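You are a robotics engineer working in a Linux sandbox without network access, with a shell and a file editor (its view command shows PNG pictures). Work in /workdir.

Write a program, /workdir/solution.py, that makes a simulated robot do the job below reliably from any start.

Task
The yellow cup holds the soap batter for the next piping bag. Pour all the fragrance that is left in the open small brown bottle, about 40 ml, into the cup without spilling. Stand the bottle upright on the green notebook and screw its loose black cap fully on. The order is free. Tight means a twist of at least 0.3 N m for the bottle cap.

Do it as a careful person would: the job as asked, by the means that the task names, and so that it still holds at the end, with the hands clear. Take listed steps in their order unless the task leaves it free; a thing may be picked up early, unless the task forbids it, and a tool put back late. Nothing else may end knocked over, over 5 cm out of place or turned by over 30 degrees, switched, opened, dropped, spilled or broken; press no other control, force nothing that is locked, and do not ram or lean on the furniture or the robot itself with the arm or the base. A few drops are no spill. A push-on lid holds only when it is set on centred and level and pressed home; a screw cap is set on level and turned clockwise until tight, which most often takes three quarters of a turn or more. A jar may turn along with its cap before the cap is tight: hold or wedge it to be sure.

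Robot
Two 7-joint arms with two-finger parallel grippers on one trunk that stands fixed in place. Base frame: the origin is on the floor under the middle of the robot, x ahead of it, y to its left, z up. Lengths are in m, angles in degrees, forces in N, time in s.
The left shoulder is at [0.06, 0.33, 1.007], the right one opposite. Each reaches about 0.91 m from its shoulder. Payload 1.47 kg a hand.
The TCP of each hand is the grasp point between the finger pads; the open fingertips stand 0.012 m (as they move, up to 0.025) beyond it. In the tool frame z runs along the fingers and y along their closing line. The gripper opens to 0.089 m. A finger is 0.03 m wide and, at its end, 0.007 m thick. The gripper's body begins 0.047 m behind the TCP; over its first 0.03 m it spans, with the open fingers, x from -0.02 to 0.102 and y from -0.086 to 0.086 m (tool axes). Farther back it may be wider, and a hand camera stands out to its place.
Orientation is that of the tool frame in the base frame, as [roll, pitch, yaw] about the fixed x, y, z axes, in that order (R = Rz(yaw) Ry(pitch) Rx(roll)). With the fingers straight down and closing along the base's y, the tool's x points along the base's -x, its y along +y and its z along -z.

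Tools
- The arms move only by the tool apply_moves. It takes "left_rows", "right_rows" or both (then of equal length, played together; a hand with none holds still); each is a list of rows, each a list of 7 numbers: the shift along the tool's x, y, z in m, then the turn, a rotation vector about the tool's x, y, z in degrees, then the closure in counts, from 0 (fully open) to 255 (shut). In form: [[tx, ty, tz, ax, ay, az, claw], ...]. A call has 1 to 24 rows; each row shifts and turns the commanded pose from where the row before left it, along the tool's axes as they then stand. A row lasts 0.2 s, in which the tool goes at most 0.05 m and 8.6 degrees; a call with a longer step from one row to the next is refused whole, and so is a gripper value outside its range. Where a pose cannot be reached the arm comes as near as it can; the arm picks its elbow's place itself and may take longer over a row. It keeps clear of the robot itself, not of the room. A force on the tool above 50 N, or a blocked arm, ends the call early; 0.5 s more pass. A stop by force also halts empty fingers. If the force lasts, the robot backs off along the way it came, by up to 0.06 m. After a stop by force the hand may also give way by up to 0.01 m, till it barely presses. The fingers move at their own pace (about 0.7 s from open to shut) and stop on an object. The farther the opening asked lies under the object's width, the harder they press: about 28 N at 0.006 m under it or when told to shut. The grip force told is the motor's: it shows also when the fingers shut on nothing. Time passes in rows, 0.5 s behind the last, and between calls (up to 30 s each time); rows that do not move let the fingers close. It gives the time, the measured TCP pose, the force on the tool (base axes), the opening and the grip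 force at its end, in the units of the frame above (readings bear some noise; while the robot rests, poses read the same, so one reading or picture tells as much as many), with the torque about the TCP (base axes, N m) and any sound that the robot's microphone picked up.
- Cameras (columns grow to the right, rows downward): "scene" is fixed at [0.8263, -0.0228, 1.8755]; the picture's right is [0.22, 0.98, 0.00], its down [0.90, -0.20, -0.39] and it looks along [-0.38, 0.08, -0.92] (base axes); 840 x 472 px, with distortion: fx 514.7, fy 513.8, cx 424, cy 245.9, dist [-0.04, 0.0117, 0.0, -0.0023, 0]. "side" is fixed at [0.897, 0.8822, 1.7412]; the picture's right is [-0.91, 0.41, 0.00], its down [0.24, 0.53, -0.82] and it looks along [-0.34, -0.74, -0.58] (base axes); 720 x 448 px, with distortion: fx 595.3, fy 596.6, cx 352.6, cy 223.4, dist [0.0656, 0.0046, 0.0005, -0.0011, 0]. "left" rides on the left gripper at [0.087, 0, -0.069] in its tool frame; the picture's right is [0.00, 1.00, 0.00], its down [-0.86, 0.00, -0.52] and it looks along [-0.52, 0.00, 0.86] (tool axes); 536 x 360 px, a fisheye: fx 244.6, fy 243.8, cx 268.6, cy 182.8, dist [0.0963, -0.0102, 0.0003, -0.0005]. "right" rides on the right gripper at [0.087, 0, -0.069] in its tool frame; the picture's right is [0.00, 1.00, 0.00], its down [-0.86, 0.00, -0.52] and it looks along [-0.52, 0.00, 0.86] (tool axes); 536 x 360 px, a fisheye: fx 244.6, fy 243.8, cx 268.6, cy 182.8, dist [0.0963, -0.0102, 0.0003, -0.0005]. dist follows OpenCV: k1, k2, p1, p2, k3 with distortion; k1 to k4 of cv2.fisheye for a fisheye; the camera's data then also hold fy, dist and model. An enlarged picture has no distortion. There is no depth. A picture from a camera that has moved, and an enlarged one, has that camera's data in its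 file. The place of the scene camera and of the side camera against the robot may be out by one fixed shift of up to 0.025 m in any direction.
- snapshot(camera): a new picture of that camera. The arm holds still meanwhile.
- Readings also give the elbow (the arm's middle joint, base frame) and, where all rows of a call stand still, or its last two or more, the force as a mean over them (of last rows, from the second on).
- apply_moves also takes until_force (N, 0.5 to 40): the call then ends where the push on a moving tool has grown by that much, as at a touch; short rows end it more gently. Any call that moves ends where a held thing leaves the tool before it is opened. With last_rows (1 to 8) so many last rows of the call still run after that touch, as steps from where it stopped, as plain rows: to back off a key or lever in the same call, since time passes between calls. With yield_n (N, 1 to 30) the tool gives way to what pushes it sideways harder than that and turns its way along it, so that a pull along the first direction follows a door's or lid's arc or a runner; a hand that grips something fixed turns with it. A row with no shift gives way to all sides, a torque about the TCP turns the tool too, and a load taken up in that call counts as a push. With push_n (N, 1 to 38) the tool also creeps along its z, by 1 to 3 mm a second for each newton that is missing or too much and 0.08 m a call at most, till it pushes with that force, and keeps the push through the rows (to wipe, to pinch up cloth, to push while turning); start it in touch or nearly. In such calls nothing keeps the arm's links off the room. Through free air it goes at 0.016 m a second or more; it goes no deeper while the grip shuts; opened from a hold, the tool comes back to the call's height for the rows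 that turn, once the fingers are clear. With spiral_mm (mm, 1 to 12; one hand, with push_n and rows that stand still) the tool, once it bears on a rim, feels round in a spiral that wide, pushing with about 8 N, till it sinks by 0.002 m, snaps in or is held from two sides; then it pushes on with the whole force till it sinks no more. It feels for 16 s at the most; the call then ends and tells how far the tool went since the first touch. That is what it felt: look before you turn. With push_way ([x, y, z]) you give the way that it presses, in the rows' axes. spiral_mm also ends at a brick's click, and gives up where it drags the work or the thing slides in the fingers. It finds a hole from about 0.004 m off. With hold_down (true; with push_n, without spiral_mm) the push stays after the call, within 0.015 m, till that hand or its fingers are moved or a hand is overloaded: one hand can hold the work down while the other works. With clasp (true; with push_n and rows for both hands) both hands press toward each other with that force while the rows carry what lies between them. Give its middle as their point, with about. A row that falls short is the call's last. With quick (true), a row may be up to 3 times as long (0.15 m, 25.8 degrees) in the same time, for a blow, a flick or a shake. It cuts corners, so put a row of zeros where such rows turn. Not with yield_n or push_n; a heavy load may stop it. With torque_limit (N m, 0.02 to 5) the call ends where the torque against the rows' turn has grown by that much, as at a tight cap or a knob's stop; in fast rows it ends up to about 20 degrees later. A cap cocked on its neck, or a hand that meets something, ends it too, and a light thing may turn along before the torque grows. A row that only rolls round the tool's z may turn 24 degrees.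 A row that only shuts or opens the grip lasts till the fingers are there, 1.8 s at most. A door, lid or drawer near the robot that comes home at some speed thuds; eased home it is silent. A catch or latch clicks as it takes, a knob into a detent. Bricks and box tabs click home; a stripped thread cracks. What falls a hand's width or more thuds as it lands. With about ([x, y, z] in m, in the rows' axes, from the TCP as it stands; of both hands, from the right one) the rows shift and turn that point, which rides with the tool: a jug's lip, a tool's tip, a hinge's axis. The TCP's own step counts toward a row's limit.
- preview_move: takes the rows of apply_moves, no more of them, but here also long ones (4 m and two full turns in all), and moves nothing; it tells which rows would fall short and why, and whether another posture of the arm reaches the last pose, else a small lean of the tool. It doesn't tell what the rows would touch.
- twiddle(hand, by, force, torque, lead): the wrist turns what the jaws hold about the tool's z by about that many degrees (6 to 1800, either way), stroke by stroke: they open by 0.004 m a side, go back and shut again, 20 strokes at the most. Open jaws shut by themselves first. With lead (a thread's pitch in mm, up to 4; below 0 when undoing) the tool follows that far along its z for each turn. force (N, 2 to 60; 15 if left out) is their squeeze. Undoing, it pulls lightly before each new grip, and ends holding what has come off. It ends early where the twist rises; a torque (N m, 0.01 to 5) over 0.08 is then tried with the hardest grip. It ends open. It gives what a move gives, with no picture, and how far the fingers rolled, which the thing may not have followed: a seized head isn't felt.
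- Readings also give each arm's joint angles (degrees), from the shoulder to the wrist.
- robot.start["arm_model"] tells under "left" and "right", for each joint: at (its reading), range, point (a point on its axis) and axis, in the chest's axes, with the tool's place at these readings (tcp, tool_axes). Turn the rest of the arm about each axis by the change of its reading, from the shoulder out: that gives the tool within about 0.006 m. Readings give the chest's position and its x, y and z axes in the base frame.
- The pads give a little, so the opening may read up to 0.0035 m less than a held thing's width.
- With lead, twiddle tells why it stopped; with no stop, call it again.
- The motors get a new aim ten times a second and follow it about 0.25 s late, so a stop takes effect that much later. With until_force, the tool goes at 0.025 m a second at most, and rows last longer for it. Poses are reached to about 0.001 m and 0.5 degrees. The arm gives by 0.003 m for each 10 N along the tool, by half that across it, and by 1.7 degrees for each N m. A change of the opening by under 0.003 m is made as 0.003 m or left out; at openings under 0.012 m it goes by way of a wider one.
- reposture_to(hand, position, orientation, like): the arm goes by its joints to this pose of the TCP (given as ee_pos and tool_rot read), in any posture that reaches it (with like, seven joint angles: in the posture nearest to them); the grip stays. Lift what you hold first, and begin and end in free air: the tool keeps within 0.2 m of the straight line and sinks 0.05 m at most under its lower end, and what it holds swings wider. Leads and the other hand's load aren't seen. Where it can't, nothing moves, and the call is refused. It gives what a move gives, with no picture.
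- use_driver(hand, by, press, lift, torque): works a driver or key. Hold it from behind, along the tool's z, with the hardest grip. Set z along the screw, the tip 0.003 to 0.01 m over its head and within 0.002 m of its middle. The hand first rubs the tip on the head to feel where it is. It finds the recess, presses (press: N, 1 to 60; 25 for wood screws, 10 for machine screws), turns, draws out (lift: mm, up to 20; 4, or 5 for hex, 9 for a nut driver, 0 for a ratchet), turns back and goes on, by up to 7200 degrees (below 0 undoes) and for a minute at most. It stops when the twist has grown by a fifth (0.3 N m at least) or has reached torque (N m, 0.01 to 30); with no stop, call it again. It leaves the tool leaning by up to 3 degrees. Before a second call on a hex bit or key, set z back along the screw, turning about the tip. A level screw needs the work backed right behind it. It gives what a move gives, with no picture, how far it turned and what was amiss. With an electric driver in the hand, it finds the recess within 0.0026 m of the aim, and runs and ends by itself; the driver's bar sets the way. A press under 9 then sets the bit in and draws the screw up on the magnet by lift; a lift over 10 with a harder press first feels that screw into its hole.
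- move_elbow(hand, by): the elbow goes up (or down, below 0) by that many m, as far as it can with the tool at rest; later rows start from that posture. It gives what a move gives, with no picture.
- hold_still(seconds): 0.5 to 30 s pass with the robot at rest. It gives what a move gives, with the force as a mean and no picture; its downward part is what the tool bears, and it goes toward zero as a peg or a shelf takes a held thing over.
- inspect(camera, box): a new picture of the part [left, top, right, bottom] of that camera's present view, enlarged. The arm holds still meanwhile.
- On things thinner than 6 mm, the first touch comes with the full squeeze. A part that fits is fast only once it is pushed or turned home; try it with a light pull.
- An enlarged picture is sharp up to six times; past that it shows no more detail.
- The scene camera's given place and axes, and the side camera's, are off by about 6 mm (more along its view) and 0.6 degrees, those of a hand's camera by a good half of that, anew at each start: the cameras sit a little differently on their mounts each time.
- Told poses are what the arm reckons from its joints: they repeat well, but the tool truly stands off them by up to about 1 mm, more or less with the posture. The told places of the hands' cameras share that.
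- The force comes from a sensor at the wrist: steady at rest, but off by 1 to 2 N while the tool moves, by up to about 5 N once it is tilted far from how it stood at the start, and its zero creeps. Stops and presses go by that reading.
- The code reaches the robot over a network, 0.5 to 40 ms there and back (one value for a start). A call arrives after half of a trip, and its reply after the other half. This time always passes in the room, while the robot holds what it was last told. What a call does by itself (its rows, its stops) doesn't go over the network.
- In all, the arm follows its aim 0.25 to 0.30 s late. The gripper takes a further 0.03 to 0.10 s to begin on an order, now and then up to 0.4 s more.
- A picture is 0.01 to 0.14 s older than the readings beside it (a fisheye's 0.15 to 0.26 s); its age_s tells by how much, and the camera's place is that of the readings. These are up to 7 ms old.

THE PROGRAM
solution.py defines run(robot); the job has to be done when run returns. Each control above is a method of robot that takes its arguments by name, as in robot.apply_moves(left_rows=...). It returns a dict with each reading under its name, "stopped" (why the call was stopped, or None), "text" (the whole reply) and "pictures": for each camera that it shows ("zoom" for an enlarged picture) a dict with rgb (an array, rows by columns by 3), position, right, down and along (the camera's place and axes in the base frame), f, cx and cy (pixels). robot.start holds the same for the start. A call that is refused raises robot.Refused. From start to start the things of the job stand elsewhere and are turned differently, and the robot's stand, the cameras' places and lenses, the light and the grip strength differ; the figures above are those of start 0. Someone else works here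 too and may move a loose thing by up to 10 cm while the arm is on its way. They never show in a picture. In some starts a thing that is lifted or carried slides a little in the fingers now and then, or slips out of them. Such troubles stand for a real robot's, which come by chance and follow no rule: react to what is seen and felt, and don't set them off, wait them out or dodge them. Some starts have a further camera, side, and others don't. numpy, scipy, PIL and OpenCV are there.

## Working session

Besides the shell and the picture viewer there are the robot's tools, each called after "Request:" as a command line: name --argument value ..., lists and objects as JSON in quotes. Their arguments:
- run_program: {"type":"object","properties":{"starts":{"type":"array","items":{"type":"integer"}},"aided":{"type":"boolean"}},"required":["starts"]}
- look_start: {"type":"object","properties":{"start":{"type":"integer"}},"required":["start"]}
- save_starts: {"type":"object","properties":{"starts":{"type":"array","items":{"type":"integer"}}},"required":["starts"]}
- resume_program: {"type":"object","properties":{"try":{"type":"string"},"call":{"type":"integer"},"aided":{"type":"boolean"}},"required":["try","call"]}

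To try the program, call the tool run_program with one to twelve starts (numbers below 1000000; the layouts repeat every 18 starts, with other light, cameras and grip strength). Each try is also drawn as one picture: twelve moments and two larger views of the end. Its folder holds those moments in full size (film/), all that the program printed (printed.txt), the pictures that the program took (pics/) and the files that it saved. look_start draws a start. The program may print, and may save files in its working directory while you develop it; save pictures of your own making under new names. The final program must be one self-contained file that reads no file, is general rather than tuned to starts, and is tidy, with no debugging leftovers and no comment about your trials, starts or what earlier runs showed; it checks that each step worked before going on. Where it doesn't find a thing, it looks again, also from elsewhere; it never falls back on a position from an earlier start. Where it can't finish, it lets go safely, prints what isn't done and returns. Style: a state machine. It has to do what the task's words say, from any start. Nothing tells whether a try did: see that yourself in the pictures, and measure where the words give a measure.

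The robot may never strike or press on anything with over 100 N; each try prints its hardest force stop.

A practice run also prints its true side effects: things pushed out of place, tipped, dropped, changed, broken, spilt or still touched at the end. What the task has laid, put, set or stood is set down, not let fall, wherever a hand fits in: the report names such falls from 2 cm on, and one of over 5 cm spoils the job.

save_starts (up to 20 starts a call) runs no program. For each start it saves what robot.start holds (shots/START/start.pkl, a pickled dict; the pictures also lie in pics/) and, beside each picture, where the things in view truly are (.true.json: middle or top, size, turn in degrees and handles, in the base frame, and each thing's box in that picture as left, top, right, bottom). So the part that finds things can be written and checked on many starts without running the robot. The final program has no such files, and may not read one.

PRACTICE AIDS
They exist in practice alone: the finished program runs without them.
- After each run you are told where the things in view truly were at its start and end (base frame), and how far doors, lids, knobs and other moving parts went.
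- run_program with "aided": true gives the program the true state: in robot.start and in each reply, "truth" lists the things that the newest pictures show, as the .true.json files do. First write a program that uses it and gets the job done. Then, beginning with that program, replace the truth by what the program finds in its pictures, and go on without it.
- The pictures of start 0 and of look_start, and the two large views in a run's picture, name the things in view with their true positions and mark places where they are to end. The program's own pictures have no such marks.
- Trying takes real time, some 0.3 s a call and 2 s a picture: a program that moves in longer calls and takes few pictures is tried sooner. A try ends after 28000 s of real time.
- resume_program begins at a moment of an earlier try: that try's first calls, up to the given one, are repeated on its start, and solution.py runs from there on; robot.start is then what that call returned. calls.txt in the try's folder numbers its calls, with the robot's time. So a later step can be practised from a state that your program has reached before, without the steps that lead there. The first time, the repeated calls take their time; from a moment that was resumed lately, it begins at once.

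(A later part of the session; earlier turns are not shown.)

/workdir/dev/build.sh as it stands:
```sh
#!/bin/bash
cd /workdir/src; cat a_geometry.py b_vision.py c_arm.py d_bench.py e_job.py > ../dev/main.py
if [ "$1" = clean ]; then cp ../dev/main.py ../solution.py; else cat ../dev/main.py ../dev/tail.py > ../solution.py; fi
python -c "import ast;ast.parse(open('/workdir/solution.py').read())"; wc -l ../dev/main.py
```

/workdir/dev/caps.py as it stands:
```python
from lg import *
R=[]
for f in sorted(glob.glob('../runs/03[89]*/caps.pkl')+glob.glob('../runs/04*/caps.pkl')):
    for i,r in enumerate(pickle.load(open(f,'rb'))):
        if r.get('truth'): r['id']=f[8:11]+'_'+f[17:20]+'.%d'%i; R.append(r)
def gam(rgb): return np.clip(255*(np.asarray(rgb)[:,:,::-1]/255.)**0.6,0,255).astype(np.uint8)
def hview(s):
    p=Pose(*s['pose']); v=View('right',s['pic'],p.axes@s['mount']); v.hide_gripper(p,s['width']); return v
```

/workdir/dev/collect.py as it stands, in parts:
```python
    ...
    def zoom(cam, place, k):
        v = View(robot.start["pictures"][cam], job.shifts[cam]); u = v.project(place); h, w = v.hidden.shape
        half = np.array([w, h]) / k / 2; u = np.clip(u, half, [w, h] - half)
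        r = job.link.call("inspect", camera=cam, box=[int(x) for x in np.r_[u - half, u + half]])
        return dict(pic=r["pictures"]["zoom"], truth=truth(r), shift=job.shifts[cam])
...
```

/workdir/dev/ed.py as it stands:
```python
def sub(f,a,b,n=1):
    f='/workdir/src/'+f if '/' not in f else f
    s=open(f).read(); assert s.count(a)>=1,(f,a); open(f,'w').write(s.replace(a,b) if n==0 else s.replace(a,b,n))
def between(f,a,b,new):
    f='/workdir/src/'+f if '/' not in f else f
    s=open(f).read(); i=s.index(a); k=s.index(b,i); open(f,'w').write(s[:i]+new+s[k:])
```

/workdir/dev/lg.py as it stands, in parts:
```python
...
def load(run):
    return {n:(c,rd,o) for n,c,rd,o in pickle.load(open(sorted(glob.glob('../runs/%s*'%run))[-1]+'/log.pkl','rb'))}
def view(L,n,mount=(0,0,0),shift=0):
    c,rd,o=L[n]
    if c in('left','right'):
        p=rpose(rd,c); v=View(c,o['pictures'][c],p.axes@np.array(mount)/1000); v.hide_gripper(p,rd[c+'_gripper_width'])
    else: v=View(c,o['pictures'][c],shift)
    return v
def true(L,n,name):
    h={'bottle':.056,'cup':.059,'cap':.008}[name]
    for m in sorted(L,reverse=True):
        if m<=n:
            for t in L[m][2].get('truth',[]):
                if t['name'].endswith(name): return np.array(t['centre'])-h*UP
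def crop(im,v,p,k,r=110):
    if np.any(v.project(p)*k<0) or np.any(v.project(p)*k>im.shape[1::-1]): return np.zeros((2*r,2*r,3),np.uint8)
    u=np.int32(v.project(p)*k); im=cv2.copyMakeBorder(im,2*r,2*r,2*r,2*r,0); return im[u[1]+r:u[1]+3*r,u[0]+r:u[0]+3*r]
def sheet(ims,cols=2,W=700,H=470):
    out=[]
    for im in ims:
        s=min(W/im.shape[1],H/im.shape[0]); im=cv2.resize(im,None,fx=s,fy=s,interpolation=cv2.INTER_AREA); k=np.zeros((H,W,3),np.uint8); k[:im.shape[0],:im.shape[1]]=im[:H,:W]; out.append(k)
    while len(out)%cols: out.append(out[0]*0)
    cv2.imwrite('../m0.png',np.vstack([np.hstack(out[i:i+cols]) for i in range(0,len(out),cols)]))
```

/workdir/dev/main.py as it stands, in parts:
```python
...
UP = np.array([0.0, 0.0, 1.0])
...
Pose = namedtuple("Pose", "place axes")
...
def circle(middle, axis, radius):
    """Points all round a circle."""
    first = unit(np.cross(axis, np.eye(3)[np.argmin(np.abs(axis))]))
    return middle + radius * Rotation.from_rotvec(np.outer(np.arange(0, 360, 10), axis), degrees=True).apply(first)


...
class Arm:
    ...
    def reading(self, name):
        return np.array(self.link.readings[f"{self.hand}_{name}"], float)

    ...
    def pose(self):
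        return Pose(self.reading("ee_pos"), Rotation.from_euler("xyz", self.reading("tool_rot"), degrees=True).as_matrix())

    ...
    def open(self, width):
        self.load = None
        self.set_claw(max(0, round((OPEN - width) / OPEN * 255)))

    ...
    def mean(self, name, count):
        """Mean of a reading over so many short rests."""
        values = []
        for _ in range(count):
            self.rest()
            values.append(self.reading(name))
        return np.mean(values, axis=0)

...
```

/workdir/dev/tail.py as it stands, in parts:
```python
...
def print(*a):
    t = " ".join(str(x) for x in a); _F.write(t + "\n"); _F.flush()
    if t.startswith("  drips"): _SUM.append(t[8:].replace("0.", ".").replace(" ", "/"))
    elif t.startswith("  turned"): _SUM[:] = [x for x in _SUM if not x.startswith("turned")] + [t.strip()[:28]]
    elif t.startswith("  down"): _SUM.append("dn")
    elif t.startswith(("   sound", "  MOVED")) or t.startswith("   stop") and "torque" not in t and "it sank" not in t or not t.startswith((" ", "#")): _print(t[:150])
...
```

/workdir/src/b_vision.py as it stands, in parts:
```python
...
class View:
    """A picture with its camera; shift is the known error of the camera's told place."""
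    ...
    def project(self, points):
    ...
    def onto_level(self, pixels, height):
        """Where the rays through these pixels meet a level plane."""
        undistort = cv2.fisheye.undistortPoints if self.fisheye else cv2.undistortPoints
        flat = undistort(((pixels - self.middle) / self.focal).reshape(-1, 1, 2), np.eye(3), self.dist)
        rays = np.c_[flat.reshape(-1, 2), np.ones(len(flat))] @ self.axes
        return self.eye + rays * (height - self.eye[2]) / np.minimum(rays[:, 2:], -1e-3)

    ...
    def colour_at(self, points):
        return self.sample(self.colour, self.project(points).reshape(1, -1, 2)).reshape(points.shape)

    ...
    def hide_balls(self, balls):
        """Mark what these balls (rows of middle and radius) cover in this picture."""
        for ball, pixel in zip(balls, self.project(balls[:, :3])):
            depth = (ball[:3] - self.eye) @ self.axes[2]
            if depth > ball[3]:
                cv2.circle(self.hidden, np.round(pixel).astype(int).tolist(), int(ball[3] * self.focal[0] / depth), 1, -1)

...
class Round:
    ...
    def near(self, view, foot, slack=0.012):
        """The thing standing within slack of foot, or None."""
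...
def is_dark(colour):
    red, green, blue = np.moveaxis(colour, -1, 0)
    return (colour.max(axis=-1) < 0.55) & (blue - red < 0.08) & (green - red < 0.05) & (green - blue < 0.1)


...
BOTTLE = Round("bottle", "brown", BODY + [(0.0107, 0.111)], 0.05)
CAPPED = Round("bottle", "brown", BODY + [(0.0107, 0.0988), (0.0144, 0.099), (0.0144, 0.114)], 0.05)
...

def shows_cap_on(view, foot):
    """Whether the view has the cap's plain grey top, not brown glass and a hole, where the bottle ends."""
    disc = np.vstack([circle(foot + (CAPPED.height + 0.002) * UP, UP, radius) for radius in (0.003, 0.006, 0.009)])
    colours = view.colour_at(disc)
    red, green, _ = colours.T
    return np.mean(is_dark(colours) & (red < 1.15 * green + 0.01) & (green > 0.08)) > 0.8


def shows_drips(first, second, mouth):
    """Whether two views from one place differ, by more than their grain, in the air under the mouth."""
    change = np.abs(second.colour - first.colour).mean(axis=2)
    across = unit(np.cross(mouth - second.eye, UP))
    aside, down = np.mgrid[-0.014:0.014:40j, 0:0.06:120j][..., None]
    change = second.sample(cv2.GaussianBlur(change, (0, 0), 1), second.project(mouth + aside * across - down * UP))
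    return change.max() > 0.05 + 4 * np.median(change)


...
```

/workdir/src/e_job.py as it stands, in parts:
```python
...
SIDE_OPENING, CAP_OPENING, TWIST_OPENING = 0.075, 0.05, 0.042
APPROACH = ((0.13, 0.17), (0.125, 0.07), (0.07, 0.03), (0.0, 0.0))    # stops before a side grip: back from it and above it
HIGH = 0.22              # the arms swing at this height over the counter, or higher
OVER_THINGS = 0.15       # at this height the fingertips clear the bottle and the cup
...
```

```bash
cd /workdir; cat dev/faults.py; cat dev/ed.py; cat dev/s5.py; nproc
```

```text
_run0 = run
def run(robot):
    b = [t for t in robot.start["truth"] if t["name"] == "fragrance bottle"][0]["centre"]
    fault = {(599, 31): "drop_low", (719, 13): "drop_wait", (600, 47): "drop_neck", (666, -36): "bottle", (584, -51): "cup", (763, 27): "cap",
             (633, 53): "screw", (763, 52): "ease", (587, 13): "fetch", (687, 7): "notebook", (778, 65): "drop_rise", (692, 66): "drop_bottle",
             (624, 16): "drop_rise", (655, 26): "drop_rise", (640, 126): "drop_rise", (630, 67): "side", (680, 130): "over", (598, 61): "drop_rise"}[(round(b[0] * 1000), round(b[1] * 1000))]
    print("FAULT", fault); once = []
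    def first():
        once.append(1); return len(once) == 1
    def drop(arm):
        arm.set_claw(60); arm.rest(1); arm.set_claw(255); raise Setback("the held thing left the tool (injected)")
    def believe(job, name, d):
        job.bench.feet[name] = job.bench.feet[name] + d; job.sighted[name] = job.sighted[name] + d
    if fault not in ("cup", "drop_bottle"): _wrap(Job, "begin", before=lambda job: setattr(job, "poured", True))
    if fault not in ("screw", "ease", "drop_neck"):
        def stop(job): print("reached screwing", _err(CAP, job.bench.feet["bottle"] + SEATED * UP)); job.tight = True; return None
        stop.__name__ = "screw_cap"; Job.screw_cap = stop
    if fault == "drop_low":
        def f(job):
            if first():
                a = job.right; a.move(a.carrying(job.cap_home + [0, -0.06, 0.029], a.yaw), step=0.015); drop(a)
        _wrap(Job, "carry_cap", before=f)
    if fault == "drop_wait": _wrap(Job, "carry_cap", lambda job, r: first() and drop(job.right))
    if fault == "drop_rise": _wrap(Job, "measure_grips", lambda job, r: first() and drop(job.right))
    if fault == "drop_bottle":
        def f(job, r, arm, *v, **k):
            if first(): arm.set_claw(0); arm.rest(1); arm.load = None; raise Setback("the held thing left the tool (injected)")
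        _wrap(Job, "check_grip", f)
    if fault == "drop_neck":
        def f(arm, depth):
            if depth == OVER_MOUTH + 0.017 and first(): drop(arm)
        _wrap(Arm, "feel_down", before=f)
    if fault == "side":
        def f(job):
            if first():
                a = job.right; y = a.outward(job.cap_home) - 60; p = job.cap_home + [-0.02, 0, 0.02]
                a.move(Pose(p + 0.06 * UP, tool_axes(y, 90)), Pose(p + 0.06 * UP, tool_axes(y, 33)), Pose(p + 0.005 * UP, tool_axes(y, 33))); a.open(0.06); a.rest(2); a.move(Pose(p + 0.08 * UP, tool_axes(y, 60))); raise Setback("injected")
        _wrap(Job, "carry_cap", before=f)
    if fault == "bottle": _wrap(Job, "take_bottle", before=lambda job: first() and believe(job, "bottle", [0.03, 0.05, 0]))
    if fault == "cup": _wrap(Job, "carry_to_cup", before=lambda job: first() and believe(job, "cup", [0.05, 0.06, 0]))
    if fault == "cap": _wrap(Job, "take_cap", before=lambda job: first() and believe(job, "cap", [-0.04, 0.04, 0]))
    if fault == "notebook":
        def f(job):
            if first(): n = job.bench.notebook; job.bench.notebook = Notebook(n.middle + [0.05, 0.06, 0], n.corners + [0.05, 0.06])
        _wrap(Job, "carry_to_notebook", before=f)
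    if fault == "screw":
        def f(job, r, *a, **k):
            if job.turned > 100 and first(): raise Setback("injected")
        _wrap(Job, "turn_cap", f)
    if fault == "ease":
        g = Job.turn_cap
        Job.turn_cap = lambda job, *a, **k: g(job, *a, **k) or (job.turned > 100 and first())
    if fault == "fetch":
        g = Job.cap_grips
        Job.cap_grips = lambda job, foot: [grip for grip in g(job, foot) if once or not job.placed or grip.pitch < 70]
        _wrap(Job, "shift_cap", lambda job, r: first())
    _run0(robot)
def sub(f,a,b,n=1):
    f='/workdir/src/'+f if '/' not in f else f
    s=open(f).read(); assert s.count(a)>=1,(f,a); open(f,'w').write(s.replace(a,b) if n==0 else s.replace(a,b,n))
def between(f,a,b,new):
    f='/workdir/src/'+f if '/' not in f else f
    s=open(f).read(); i=s.index(a); k=s.index(b,i); open(f,'w').write(s[:i]+new+s[k:])
from lg import *
import time
np.set_printoptions(precision=2)
def pairs(run):
    L=load(run); ns=[n for n in sorted(L) if n>0 and L[n][0]=='right' and L[n][1]['right_gripper_width']>.08]
    mr=[L[n][2][3] for n in L if n<0][-1]
    for a,b in zip(ns,ns[1:]):
        if b-a==4:
            t=[t for t in L[b][2]['truth'] if t['name']=='bottle cap']
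            if t: yield a,[view(L,a,mr*1000),view(L,b,mr*1000)],np.array(t[0]['centre']),t[0]['tilt']
if __name__=='__main__':
  for run in ('046_start103','046_start113'):
    for k,(n,vs,c,tilt) in enumerate(pairs(run)):
        if k in (1,2,3):
            sp=[s for s in CAP.spots(vs[0],.9) if apart(s,c)<.03]; mid=sp[0] if sp else c
            res=[]
            for floor,(ti,yaw) in product((.9,.913),CAP.ATTITUDES):
                f=CAP.resting(vs[1],mid,turn(ti*heading(yaw))@UP,floor,swivel=.5); m=CAP.resting(vs[0],CAP.middle(f),f.axis,floor)
                res.append((f.match,m.match,floor,lean(f.axis),bearing(f.axis),apart(f.foot,c)*1000,apart(f.foot,m.foot)*1000,f.seen,is_dark(vs[1].colour_at(CAP.middle(f)))))
            res=np.array(res); res=res[np.argsort(-res[:,0]-res[:,1])]
            print(run,n,tilt,len(sp)); print(res[:5])
2
```

```bash
cd /workdir/dev; ./build.sh; cat > t10.py <<'E'
from caps import *
ims=[]
def feats(v,foot):
    top=foot+(CAPPED.height+0.002)*UP
    out=[]
    for rad in (0.002,0.005,0.008,0.011,0.013):
        c=v.colour_at(circle(top,UP,rad)); out.append('%.2f/%.2f/%.2f'%(np.percentile(c[:,1],10),np.percentile(c[:,1],90),np.median(c[:,0]/np.maximum(c[:,1],1e-3))))
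    return ' '.join(out)
for r in R:
    if 'bottle_zoom' in r:
        v=View('scene',r['scene']['pic'],r['shifts']['scene']); z=View('scene',r['bottle_zoom']['pic'],r['shifts']['scene'],v.white); f=r['feet']['bottle']
        print(r['id'],shows_cap_on(z,f),feats(z,f))
        im=gam(z.rgb.astype(np.uint8)).copy()
        for p in z.project(circle(f+(CAPPED.height+0.002)*UP,UP,0.009)): cv2.circle(im,tuple(np.int32(p)),1,(0,0,255),-1)
        ims.append(crop(im,z,f+0.1*UP,1,90))
sheet(ims,cols=6,W=240,H=240)
E
python t10.py; ls ../runs/041_start0/pics | tail -20; cat ../runs/041_start0/trace.txt | grep -n "find cap"; cat ../runs/046_start102/trace.txt | grep -n "find cap"
```

```text
1742 ../dev/main.py
038_124.0 True 0.09/0.10/1.03 0.09/0.10/1.03 0.03/0.10/1.09 0.17/0.37/1.32 0.28/0.42/1.15
039_125.0 False 0.06/0.08/1.10 0.07/0.08/1.06 0.07/0.10/1.04 0.14/0.33/1.17 0.16/0.35/1.13
039_126.0 False 0.06/0.07/1.06 0.07/0.08/1.05 0.03/0.13/1.08 0.17/0.39/1.15 0.29/0.37/1.13
039_127.0 False 0.07/0.08/1.03 0.07/0.08/1.00 0.07/0.08/0.96 0.17/0.41/1.17 0.24/0.34/1.14
039_128.0 False 0.06/0.07/1.00 0.06/0.07/1.03 0.02/0.07/1.11 0.12/0.36/1.17 0.22/0.33/1.15
039_129.0 False 0.06/0.07/1.08 0.06/0.07/1.06 0.04/0.06/1.10 0.13/0.37/1.18 0.27/0.36/1.12
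039_130.0 False 0.06/0.07/1.09 0.06/0.07/1.04 0.02/0.07/1.15 0.13/0.37/1.30 0.24/0.36/1.15
039_131.0 False 0.07/0.08/0.99 0.07/0.08/1.00 0.02/0.13/1.10 0.09/0.42/1.18 0.19/0.38/1.16
039_132.0 False 0.05/0.06/1.00 0.05/0.07/0.98 0.02/0.07/1.07 0.14/0.38/1.19 0.25/0.36/1.13
040_133.0 False 0.07/0.08/0.98 0.07/0.08/1.01 0.07/0.09/1.07 0.15/0.40/1.16 0.23/0.35/1.15
040_134.0 False 0.08/0.08/1.04 0.07/0.08/1.06 0.06/0.13/1.10 0.14/0.38/1.18 0.31/0.39/1.13
040_135.0 False 0.06/0.06/0.98 0.06/0.07/0.99 0.02/0.07/1.08 0.14/0.38/1.19 0.25/0.35/1.13
040_136.0 False 0.07/0.07/1.10 0.06/0.07/1.10 0.06/0.07/1.10 0.18/0.36/1.23 0.29/0.35/1.13
040_137.0 False 0.07/0.08/0.98 0.07/0.08/0.97 0.05/0.08/1.06 0.14/0.39/1.14 0.27/0.37/1.13
040_138.0 False 0.08/0.08/0.99 0.08/0.09/0.99 0.04/0.09/1.07 0.18/0.39/1.18 0.31/0.40/1.12
040_139.0 False 0.07/0.08/0.92 0.07/0.08/0.95 0.02/0.08/1.02 0.17/0.43/1.19 0.27/0.37/1.13
040_140.0 False 0.08/0.08/0.97 0.08/0.09/0.97 0.02/0.09/1.06 0.14/0.41/1.12 0.28/0.37/1.13
208_zoom.json
208_zoom.png
209_zoom.json
209_zoom.png
210_zoom.json
210_zoom.png
211_zoom.json
211_zoom.png
223_left.json
223_left.png
224_scene.json
224_scene.png
228_left.json
228_left.png
229_scene.json
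229_scene.png
232_left.json
232_left.png
309_scene.json
309_scene.png
4:  find cap scene err [-3.0 -0.6  0.0] tilt 0 False
32:  find cap scene err [-3.5 -0.5 -1.7] tilt 0 False
55:  find cap scene False True
5:  find cap scene  False
19:  find cap scene err [ 0.9 -0.8 -2.1] tilt 0 False
43:  find cap scene False True
```

View /workdir/m0.png

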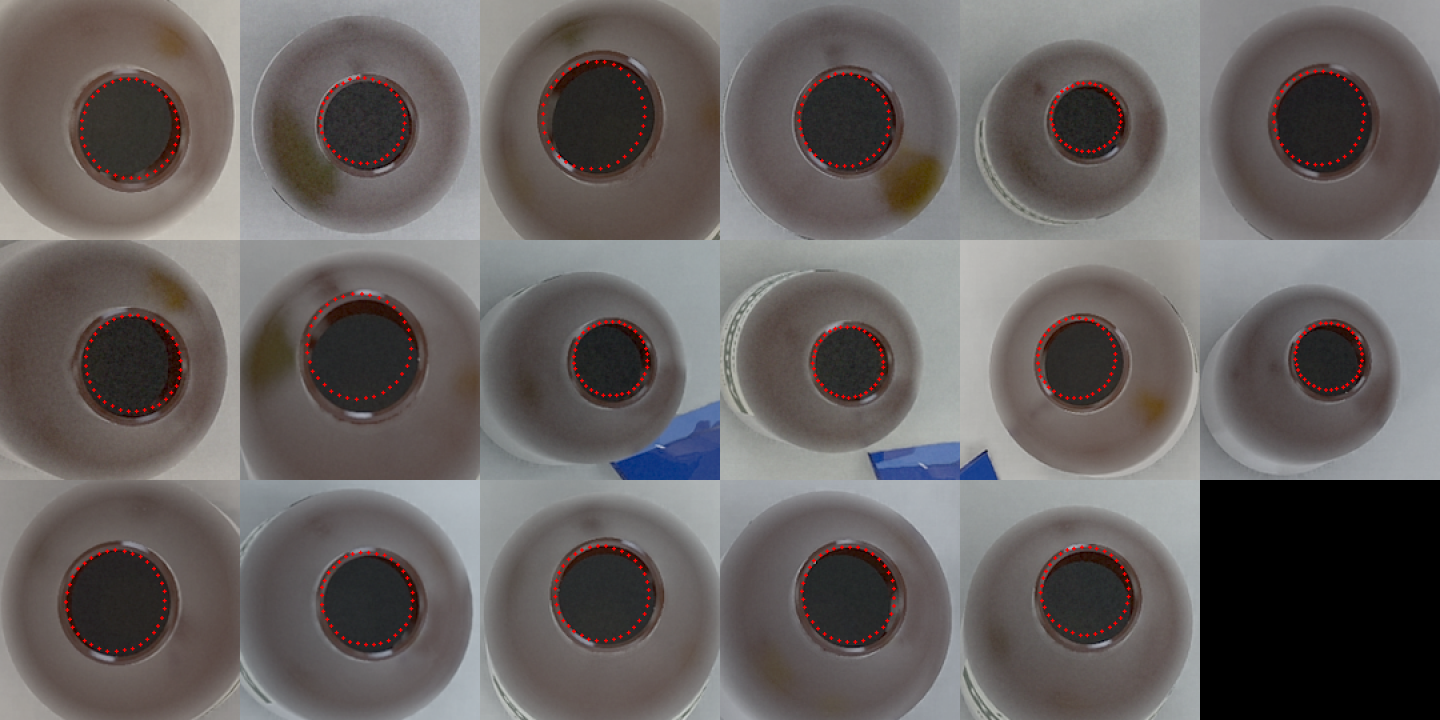

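```bash
cd /workdir/dev; cat > t11.py <<'E'
from caps import *
import json
ims=[]
for run in ('041_start0','046_start102'):
    fs=sorted(glob.glob('../runs/%s/pics/*zoom.png'%run)); print(fs[-3:])
    ims.append(cv2.imread(fs[-1]))
print(json.load(open(fs[-1][:-3]+'json')))
sheet(ims,cols=2)
E
python t11.py; sed -n 40,62p ../runs/041_start0/trace.txt
```

```text
['../runs/041_start0/pics/209_zoom.png', '../runs/041_start0/pics/210_zoom.png', '../runs/041_start0/pics/211_zoom.png']
['../runs/046_start102/pics/159_zoom.png', '../runs/046_start102/pics/160_zoom.png', '../runs/046_start102/pics/161_zoom.png']
{'position': [0.5691, 0.0089, 2.0132], 'right': [0.1498, 0.9887, 0.0], 'down': [0.9798, -0.1484, -0.1341], 'along': [-0.1326, 0.0201, -0.991], 'f': 2451.1, 'cx': 1054.3, 'cy': -199.1, 'age_s': 0.089}
  confirm bottle err [-2.5  0.2 -1.7] tilt 0
# renew_cap_grip 156 t 177.0
  cap fit (array([ 0.0,  1.3, -0.4]), '0.65 0.62')
  grip 158 r [ 1.0  0.0 25.7] 90 err [-3.4 -0.1 -0.0] tilt 0 w 0.0284
# seat_cap 158 t 178.0
  grip 161 l [-44.9   1.0  18.6] 15 err [-3.0 -0.4 -1.2] tilt 0 w 0.0475
  cap fit None
  grip 162 r [ 1.0  0.0 25.7] 90 err [-3.4  0.9 -0.3] tilt 0 w 0.0284
  feel True z 1.0507 foot 1.0250
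# screw_cap 169 t 210.1
screw_cap: the right hand fell short of its pose
# recover 170 t 211.7
  feel True z 0.9598 foot 0.9116
  down {'bottle': [614, -153, 911], 'cup': [659, 186, 898]}
# survey 183 t 231.5
  find cap scene False True
# reach_over_cap 191 t 234.6
# hold_bottle 195 t 243.2
  confirm bottle err [ 4.0 -1.4 -1.7] tilt 0
  confirm bottle err [ 1.0 -0.2 -1.7] tilt 0
  confirm bottle err [-0.6  0.2 -1.7] tilt 0
# screw_cap 214 t 261.9
  turn 70 [-1.0 -0.1 -0.3] [-11.0 -12.0   2.0]
```

View /workdir/m0.png

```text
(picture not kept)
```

```bash
cd /workdir/dev; grep -n "find cap .* False \(True\|False\)" ../runs/04*/trace.txt | head -30; cat > t11.py <<'E'
from caps import *
import json
def score(view, foot):
    top = foot + (CAPPED.height + 0.002) * UP
    disc = np.vstack([circle(top, UP, radius) for radius in (0.004, 0.008, 0.0105, 0.012)])
    shifts = np.array(list(product(*[np.arange(-0.004, 0.0041, 0.001)] * 2, [0])))
    colours = view.colour_at(disc + shifts[:, None])
    middle = np.median(colours, axis=1, keepdims=True)
    plain = (np.abs(colours - middle).max(axis=2) < 0.015 + 0.15 * middle.max(axis=2)) & is_dark(colours)
    return plain.mean(axis=1).max()
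for r in R:
    if 'bottle_zoom' in r:
        v=View('scene',r['scene']['pic'],r['shifts']['scene']); z=View('scene',r['bottle_zoom']['pic'],r['shifts']['scene'],v.white); f=r['feet']['bottle']
        print(r['id'],'%.2f'%score(z,f),end='; ')
print()
for run,px in (('041_start0',(352,197)),('046_start102',(352,199))):
    fs=sorted(glob.glob('../runs/%s/pics/*zoom.png'%run)); pic=json.load(open(fs[-1][:-3]+'json')); pic['rgb']=cv2.imread(fs[-1])[:,:,::-1]
    z=View('scene',pic,0.0); k=pic['rgb'].shape[1]/700
    top=z.onto_level(np.array([px],float)*k,1.029)[0]; foot=top-0.116*UP
    print(run,foot*1000,score(z,foot+[.002,-.002,0]),score(z,foot+[.005,0,0]))
E
python t11.py
```

```text
../runs/041_start0/trace.txt:55:  find cap scene False True
../runs/046_start102/trace.txt:43:  find cap scene False True
../runs/046_start112/trace.txt:39:  find cap scene False False
../runs/046_start112/trace.txt:40:  find cap side False False
../runs/046_start112/trace.txt:41:  find cap left False True
../runs/046_start112/trace.txt:47:  find cap scene False False
../runs/046_start112/trace.txt:48:  find cap side False False
../runs/046_start112/trace.txt:49:  find cap left False True
../runs/046_start112/trace.txt:55:  find cap scene False False
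../runs/046_start112/trace.txt:56:  find cap side False False
../runs/046_start112/trace.txt:57:  find cap left False False
../runs/046_start112/trace.txt:58:  find cap right False False
../runs/046_start112/trace.txt:59:  find cap left False True
../runs/046_start112/trace.txt:65:  find cap scene False False
../runs/046_start112/trace.txt:66:  find cap side False False
../runs/046_start112/trace.txt:67:  find cap left False True
../runs/046_start112/trace.txt:73:  find cap scene False False
../runs/046_start112/trace.txt:74:  find cap side False False
../runs/046_start112/trace.txt:75:  find cap left False True
../runs/046_start112/trace.txt:81:  find cap scene False False
../runs/046_start112/trace.txt:82:  find cap side False False
../runs/046_start112/trace.txt:83:  find cap left False True
../runs/046_start112/trace.txt:89:  find cap scene False False
../runs/046_start112/trace.txt:90:  find cap side False False
../runs/046_start112/trace.txt:91:  find cap left False True
../runs/046_start112/trace.txt:97:  find cap scene False False
../runs/046_start112/trace.txt:98:  find cap side False False
../runs/046_start112/trace.txt:99:  find cap left False True
../runs/046_start112/trace.txt:105:  find cap scene False False
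../runs/046_start112/trace.txt:106:  find cap side False False
038_124.0 0.50; 039_125.0 0.52; 039_126.0 0.51; 039_127.0 0.53; 039_128.0 0.49; 039_129.0 0.53; 039_130.0 0.46; 039_131.0 0.49; 039_132.0 0.44; 040_133.0 0.39; 040_134.0 0.52; 040_135.0 0.49; 040_136.0 0.53; 040_137.0 0.51; 040_138.0 0.50; 040_139.0 0.48; 040_140.0 0.49; 
041_start0 [ 606.2 -149.9  913. ] 1.0 1.0
046_start102 [ 572.8 -244.5  913. ] 1.0 1.0
```

```bash
cd /workdir/dev; grep -n "down" ../runs/046_start112/trace.txt | head -3; cat > t12.py <<'E'
from caps import *
import json
def score(view, foot):
    top = foot + (CAPPED.height + 0.002) * UP
    disc = np.vstack([circle(top, UP, radius) for radius in (0.004, 0.008, 0.0105, 0.012)])
    shifts = np.array(list(product(*[np.arange(-0.004, 0.0041, 0.001)] * 2, [0])))
    colours = view.colour_at(disc + shifts[:, None])
    middle = np.median(colours, axis=1, keepdims=True)
    plain = (np.abs(colours - middle).max(axis=2) < 0.015 + 0.15 * middle.max(axis=2)) & is_dark(colours)
    return plain.mean(axis=1).max()
run='046_start112'; L=load(run); ims=[]
foot=true(L,max(L),'bottle'); print(foot*1000)
seen=set()
for f in sorted(glob.glob('../runs/%s/pics/*zoom.png'%run)):
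    pic=json.load(open(f[:-3]+'json')); pic['rgb']=cv2.imread(f)[:,:,::-1]; z=View('x',pic,0.0)
    p=z.project(foot+0.111*UP); size=np.array(pic['rgb'].shape[1::-1])
    key=tuple(np.round(z.eye,2))
    if np.all(np.abs(p-size/2)<0.2*size) and key not in seen:
        seen.add(key); fd=BOTTLE.near(z,foot); ft=fd.foot if fd else foot
        print(f[-12:],z.eye,fd and fd.match,'%.2f'%score(z,ft)); ims.append(gam(pic['rgb']))
sheet(ims,cols=2,W=600,H=380)
E
python t12.py
```

```text
15:  down {'cup': [574, 140, 899], 'cap': [453, -4, 899], 'bottle': [504, -330, 912]}
37:  down {'bottle': [504, -330, 912], 'cup': [576, 139, 899]}
[ 505. -331.  913.]
145_zoom.png [ 0.7 -0.1  1.9] 0.9526214592411875 0.17
151_zoom.png [ 0.8 -1.   1.9] 0.8742020723920262 0.09
155_zoom.png [0.5 0.3 1.3] None 1.00
261_zoom.png [ 0.5 -0.3  1.3] None 0.06
271_zoom.png [0.5 0.  1.3] None 1.00
```

View /workdir/m0.png

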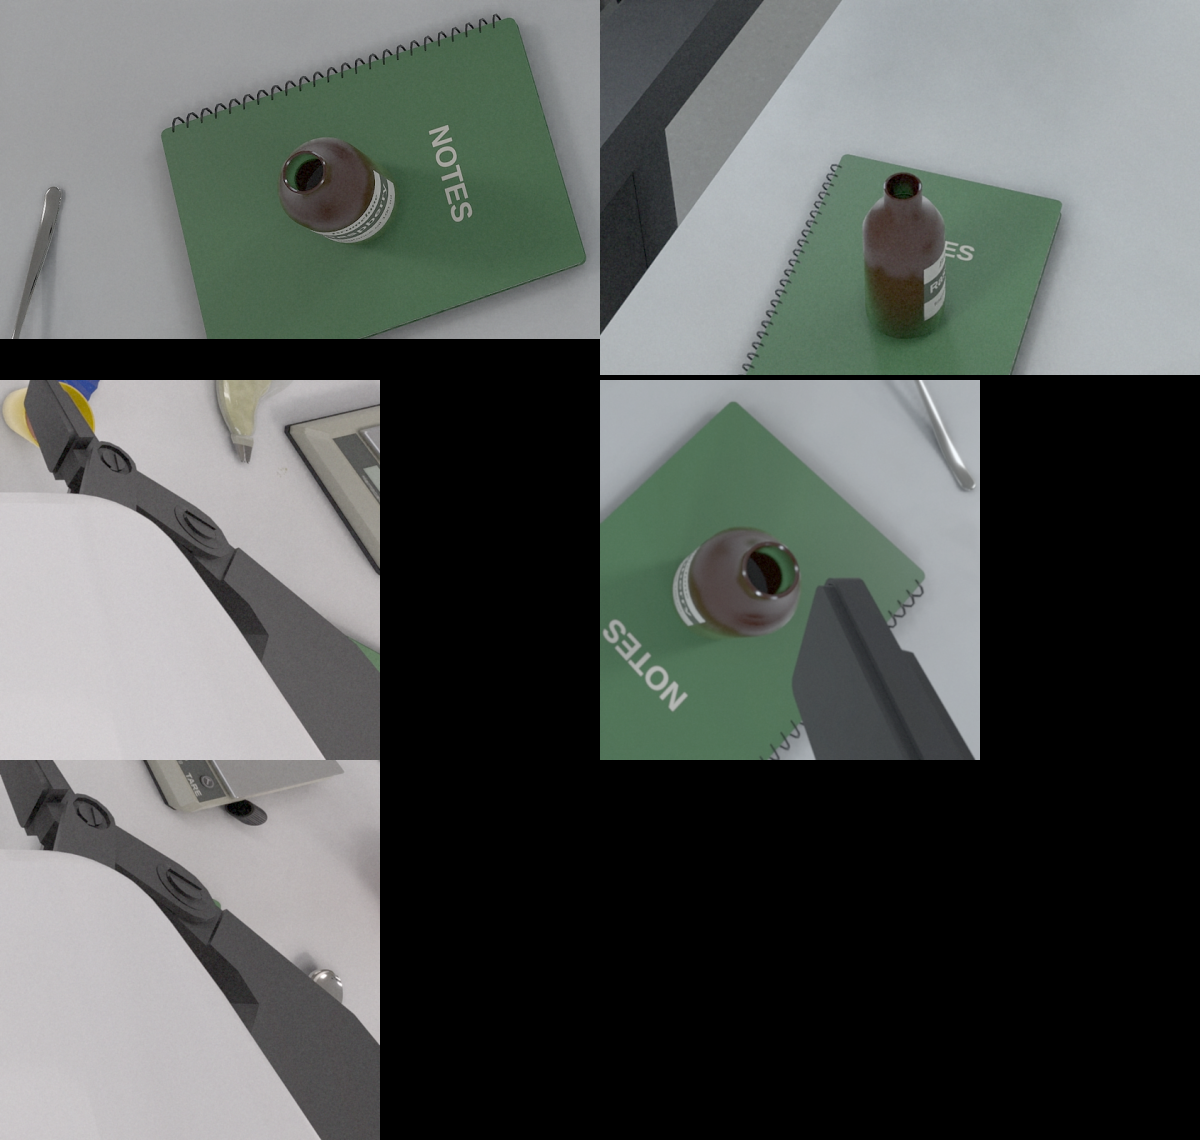

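```bash
cd /workdir/dev; python - <<'E'
from ed import *
between('b_vision.py','def shows_cap_on','def shows_drips','''def shows_cap_on(view, foot):
    """Whether the view has a plain dark disc, wider than the open mouth, about where the bottle ends."""
    disc = np.vstack([circle(foot + (CAPPED.height + 0.002) * UP, UP, radius) for radius in (0.004, 0.008, 0.012)])
    shifts = 0.001 * np.array(list(product(range(-4, 5), range(-4, 5), [0])))
    colours = view.colour_at(disc + shifts[:, None])
    usual = np.median(colours, axis=1, keepdims=True)
    plain = np.abs(colours - usual).max(axis=2) < 0.015 + 0.15 * usual.max(axis=2)
    return (plain & is_dark(colours)).mean(axis=1).max() > 0.9


''')
sub('b_vision.py','''                cv2.circle(self.hidden, np.round(pixel).astype(int).tolist(), int(ball[3] * self.focal[0] / depth), 1, -1)''','''                radius = int(ball[3] * self.focal[0] / depth)
                cv2.circle(self.hidden, np.round(pixel).astype(int).tolist(), radius, 1, cv2.FILLED)''')
sub('c_arm.py','''        return Pose(self.reading("ee_pos"), Rotation.from_euler("xyz", self.reading("tool_rot"), degrees=True).as_matrix())''','''        axes = Rotation.from_euler("xyz", self.reading("tool_rot"), degrees=True).as_matrix()
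        return Pose(self.reading("ee_pos"), axes)''')
sub('e_job.py','''APPROACH = ((0.13, 0.17), (0.125, 0.07), (0.07, 0.03), (0.0, 0.0))    # stops before a side grip: back from it and above it
''','''# The stops before a side grip: how far back from it and how far above it.
APPROACH = ((0.13, 0.17), (0.125, 0.07), (0.07, 0.03), (0.0, 0.0))
''')
E
./build.sh; awk 'length>120{print FILENAME": "FNR": "length}' ../src/*.py; python t10.py | cut -c1-16 | tr '\n' ' '; python -m pyflakes main.py 2>&1 | head; python - <<'E'
import re
s=open('/workdir/dev/main.py').read()
names=set(re.findall(r'def (\w+)',s))|set(re.findall(r'^([A-Z_]+)\b',s,re.M))|set(re.findall(r'self\.(\w+)',s))
print([n for n in names if len(re.findall(r'\b'+n+r'\b',s))<2])
E
```

```text
1747 ../dev/main.py
038_124.0 False  039_125.0 False  039_126.0 False  039_127.0 False  039_128.0 False  039_129.0 False  039_130.0 False  039_131.0 False  039_132.0 False  040_133.0 False  040_134.0 False  040_135.0 False  040_136.0 False  040_137.0 False  040_138.0 False  040_139.0 False  040_140.0 False  
python3.13: No module named pyflakes
[]
```

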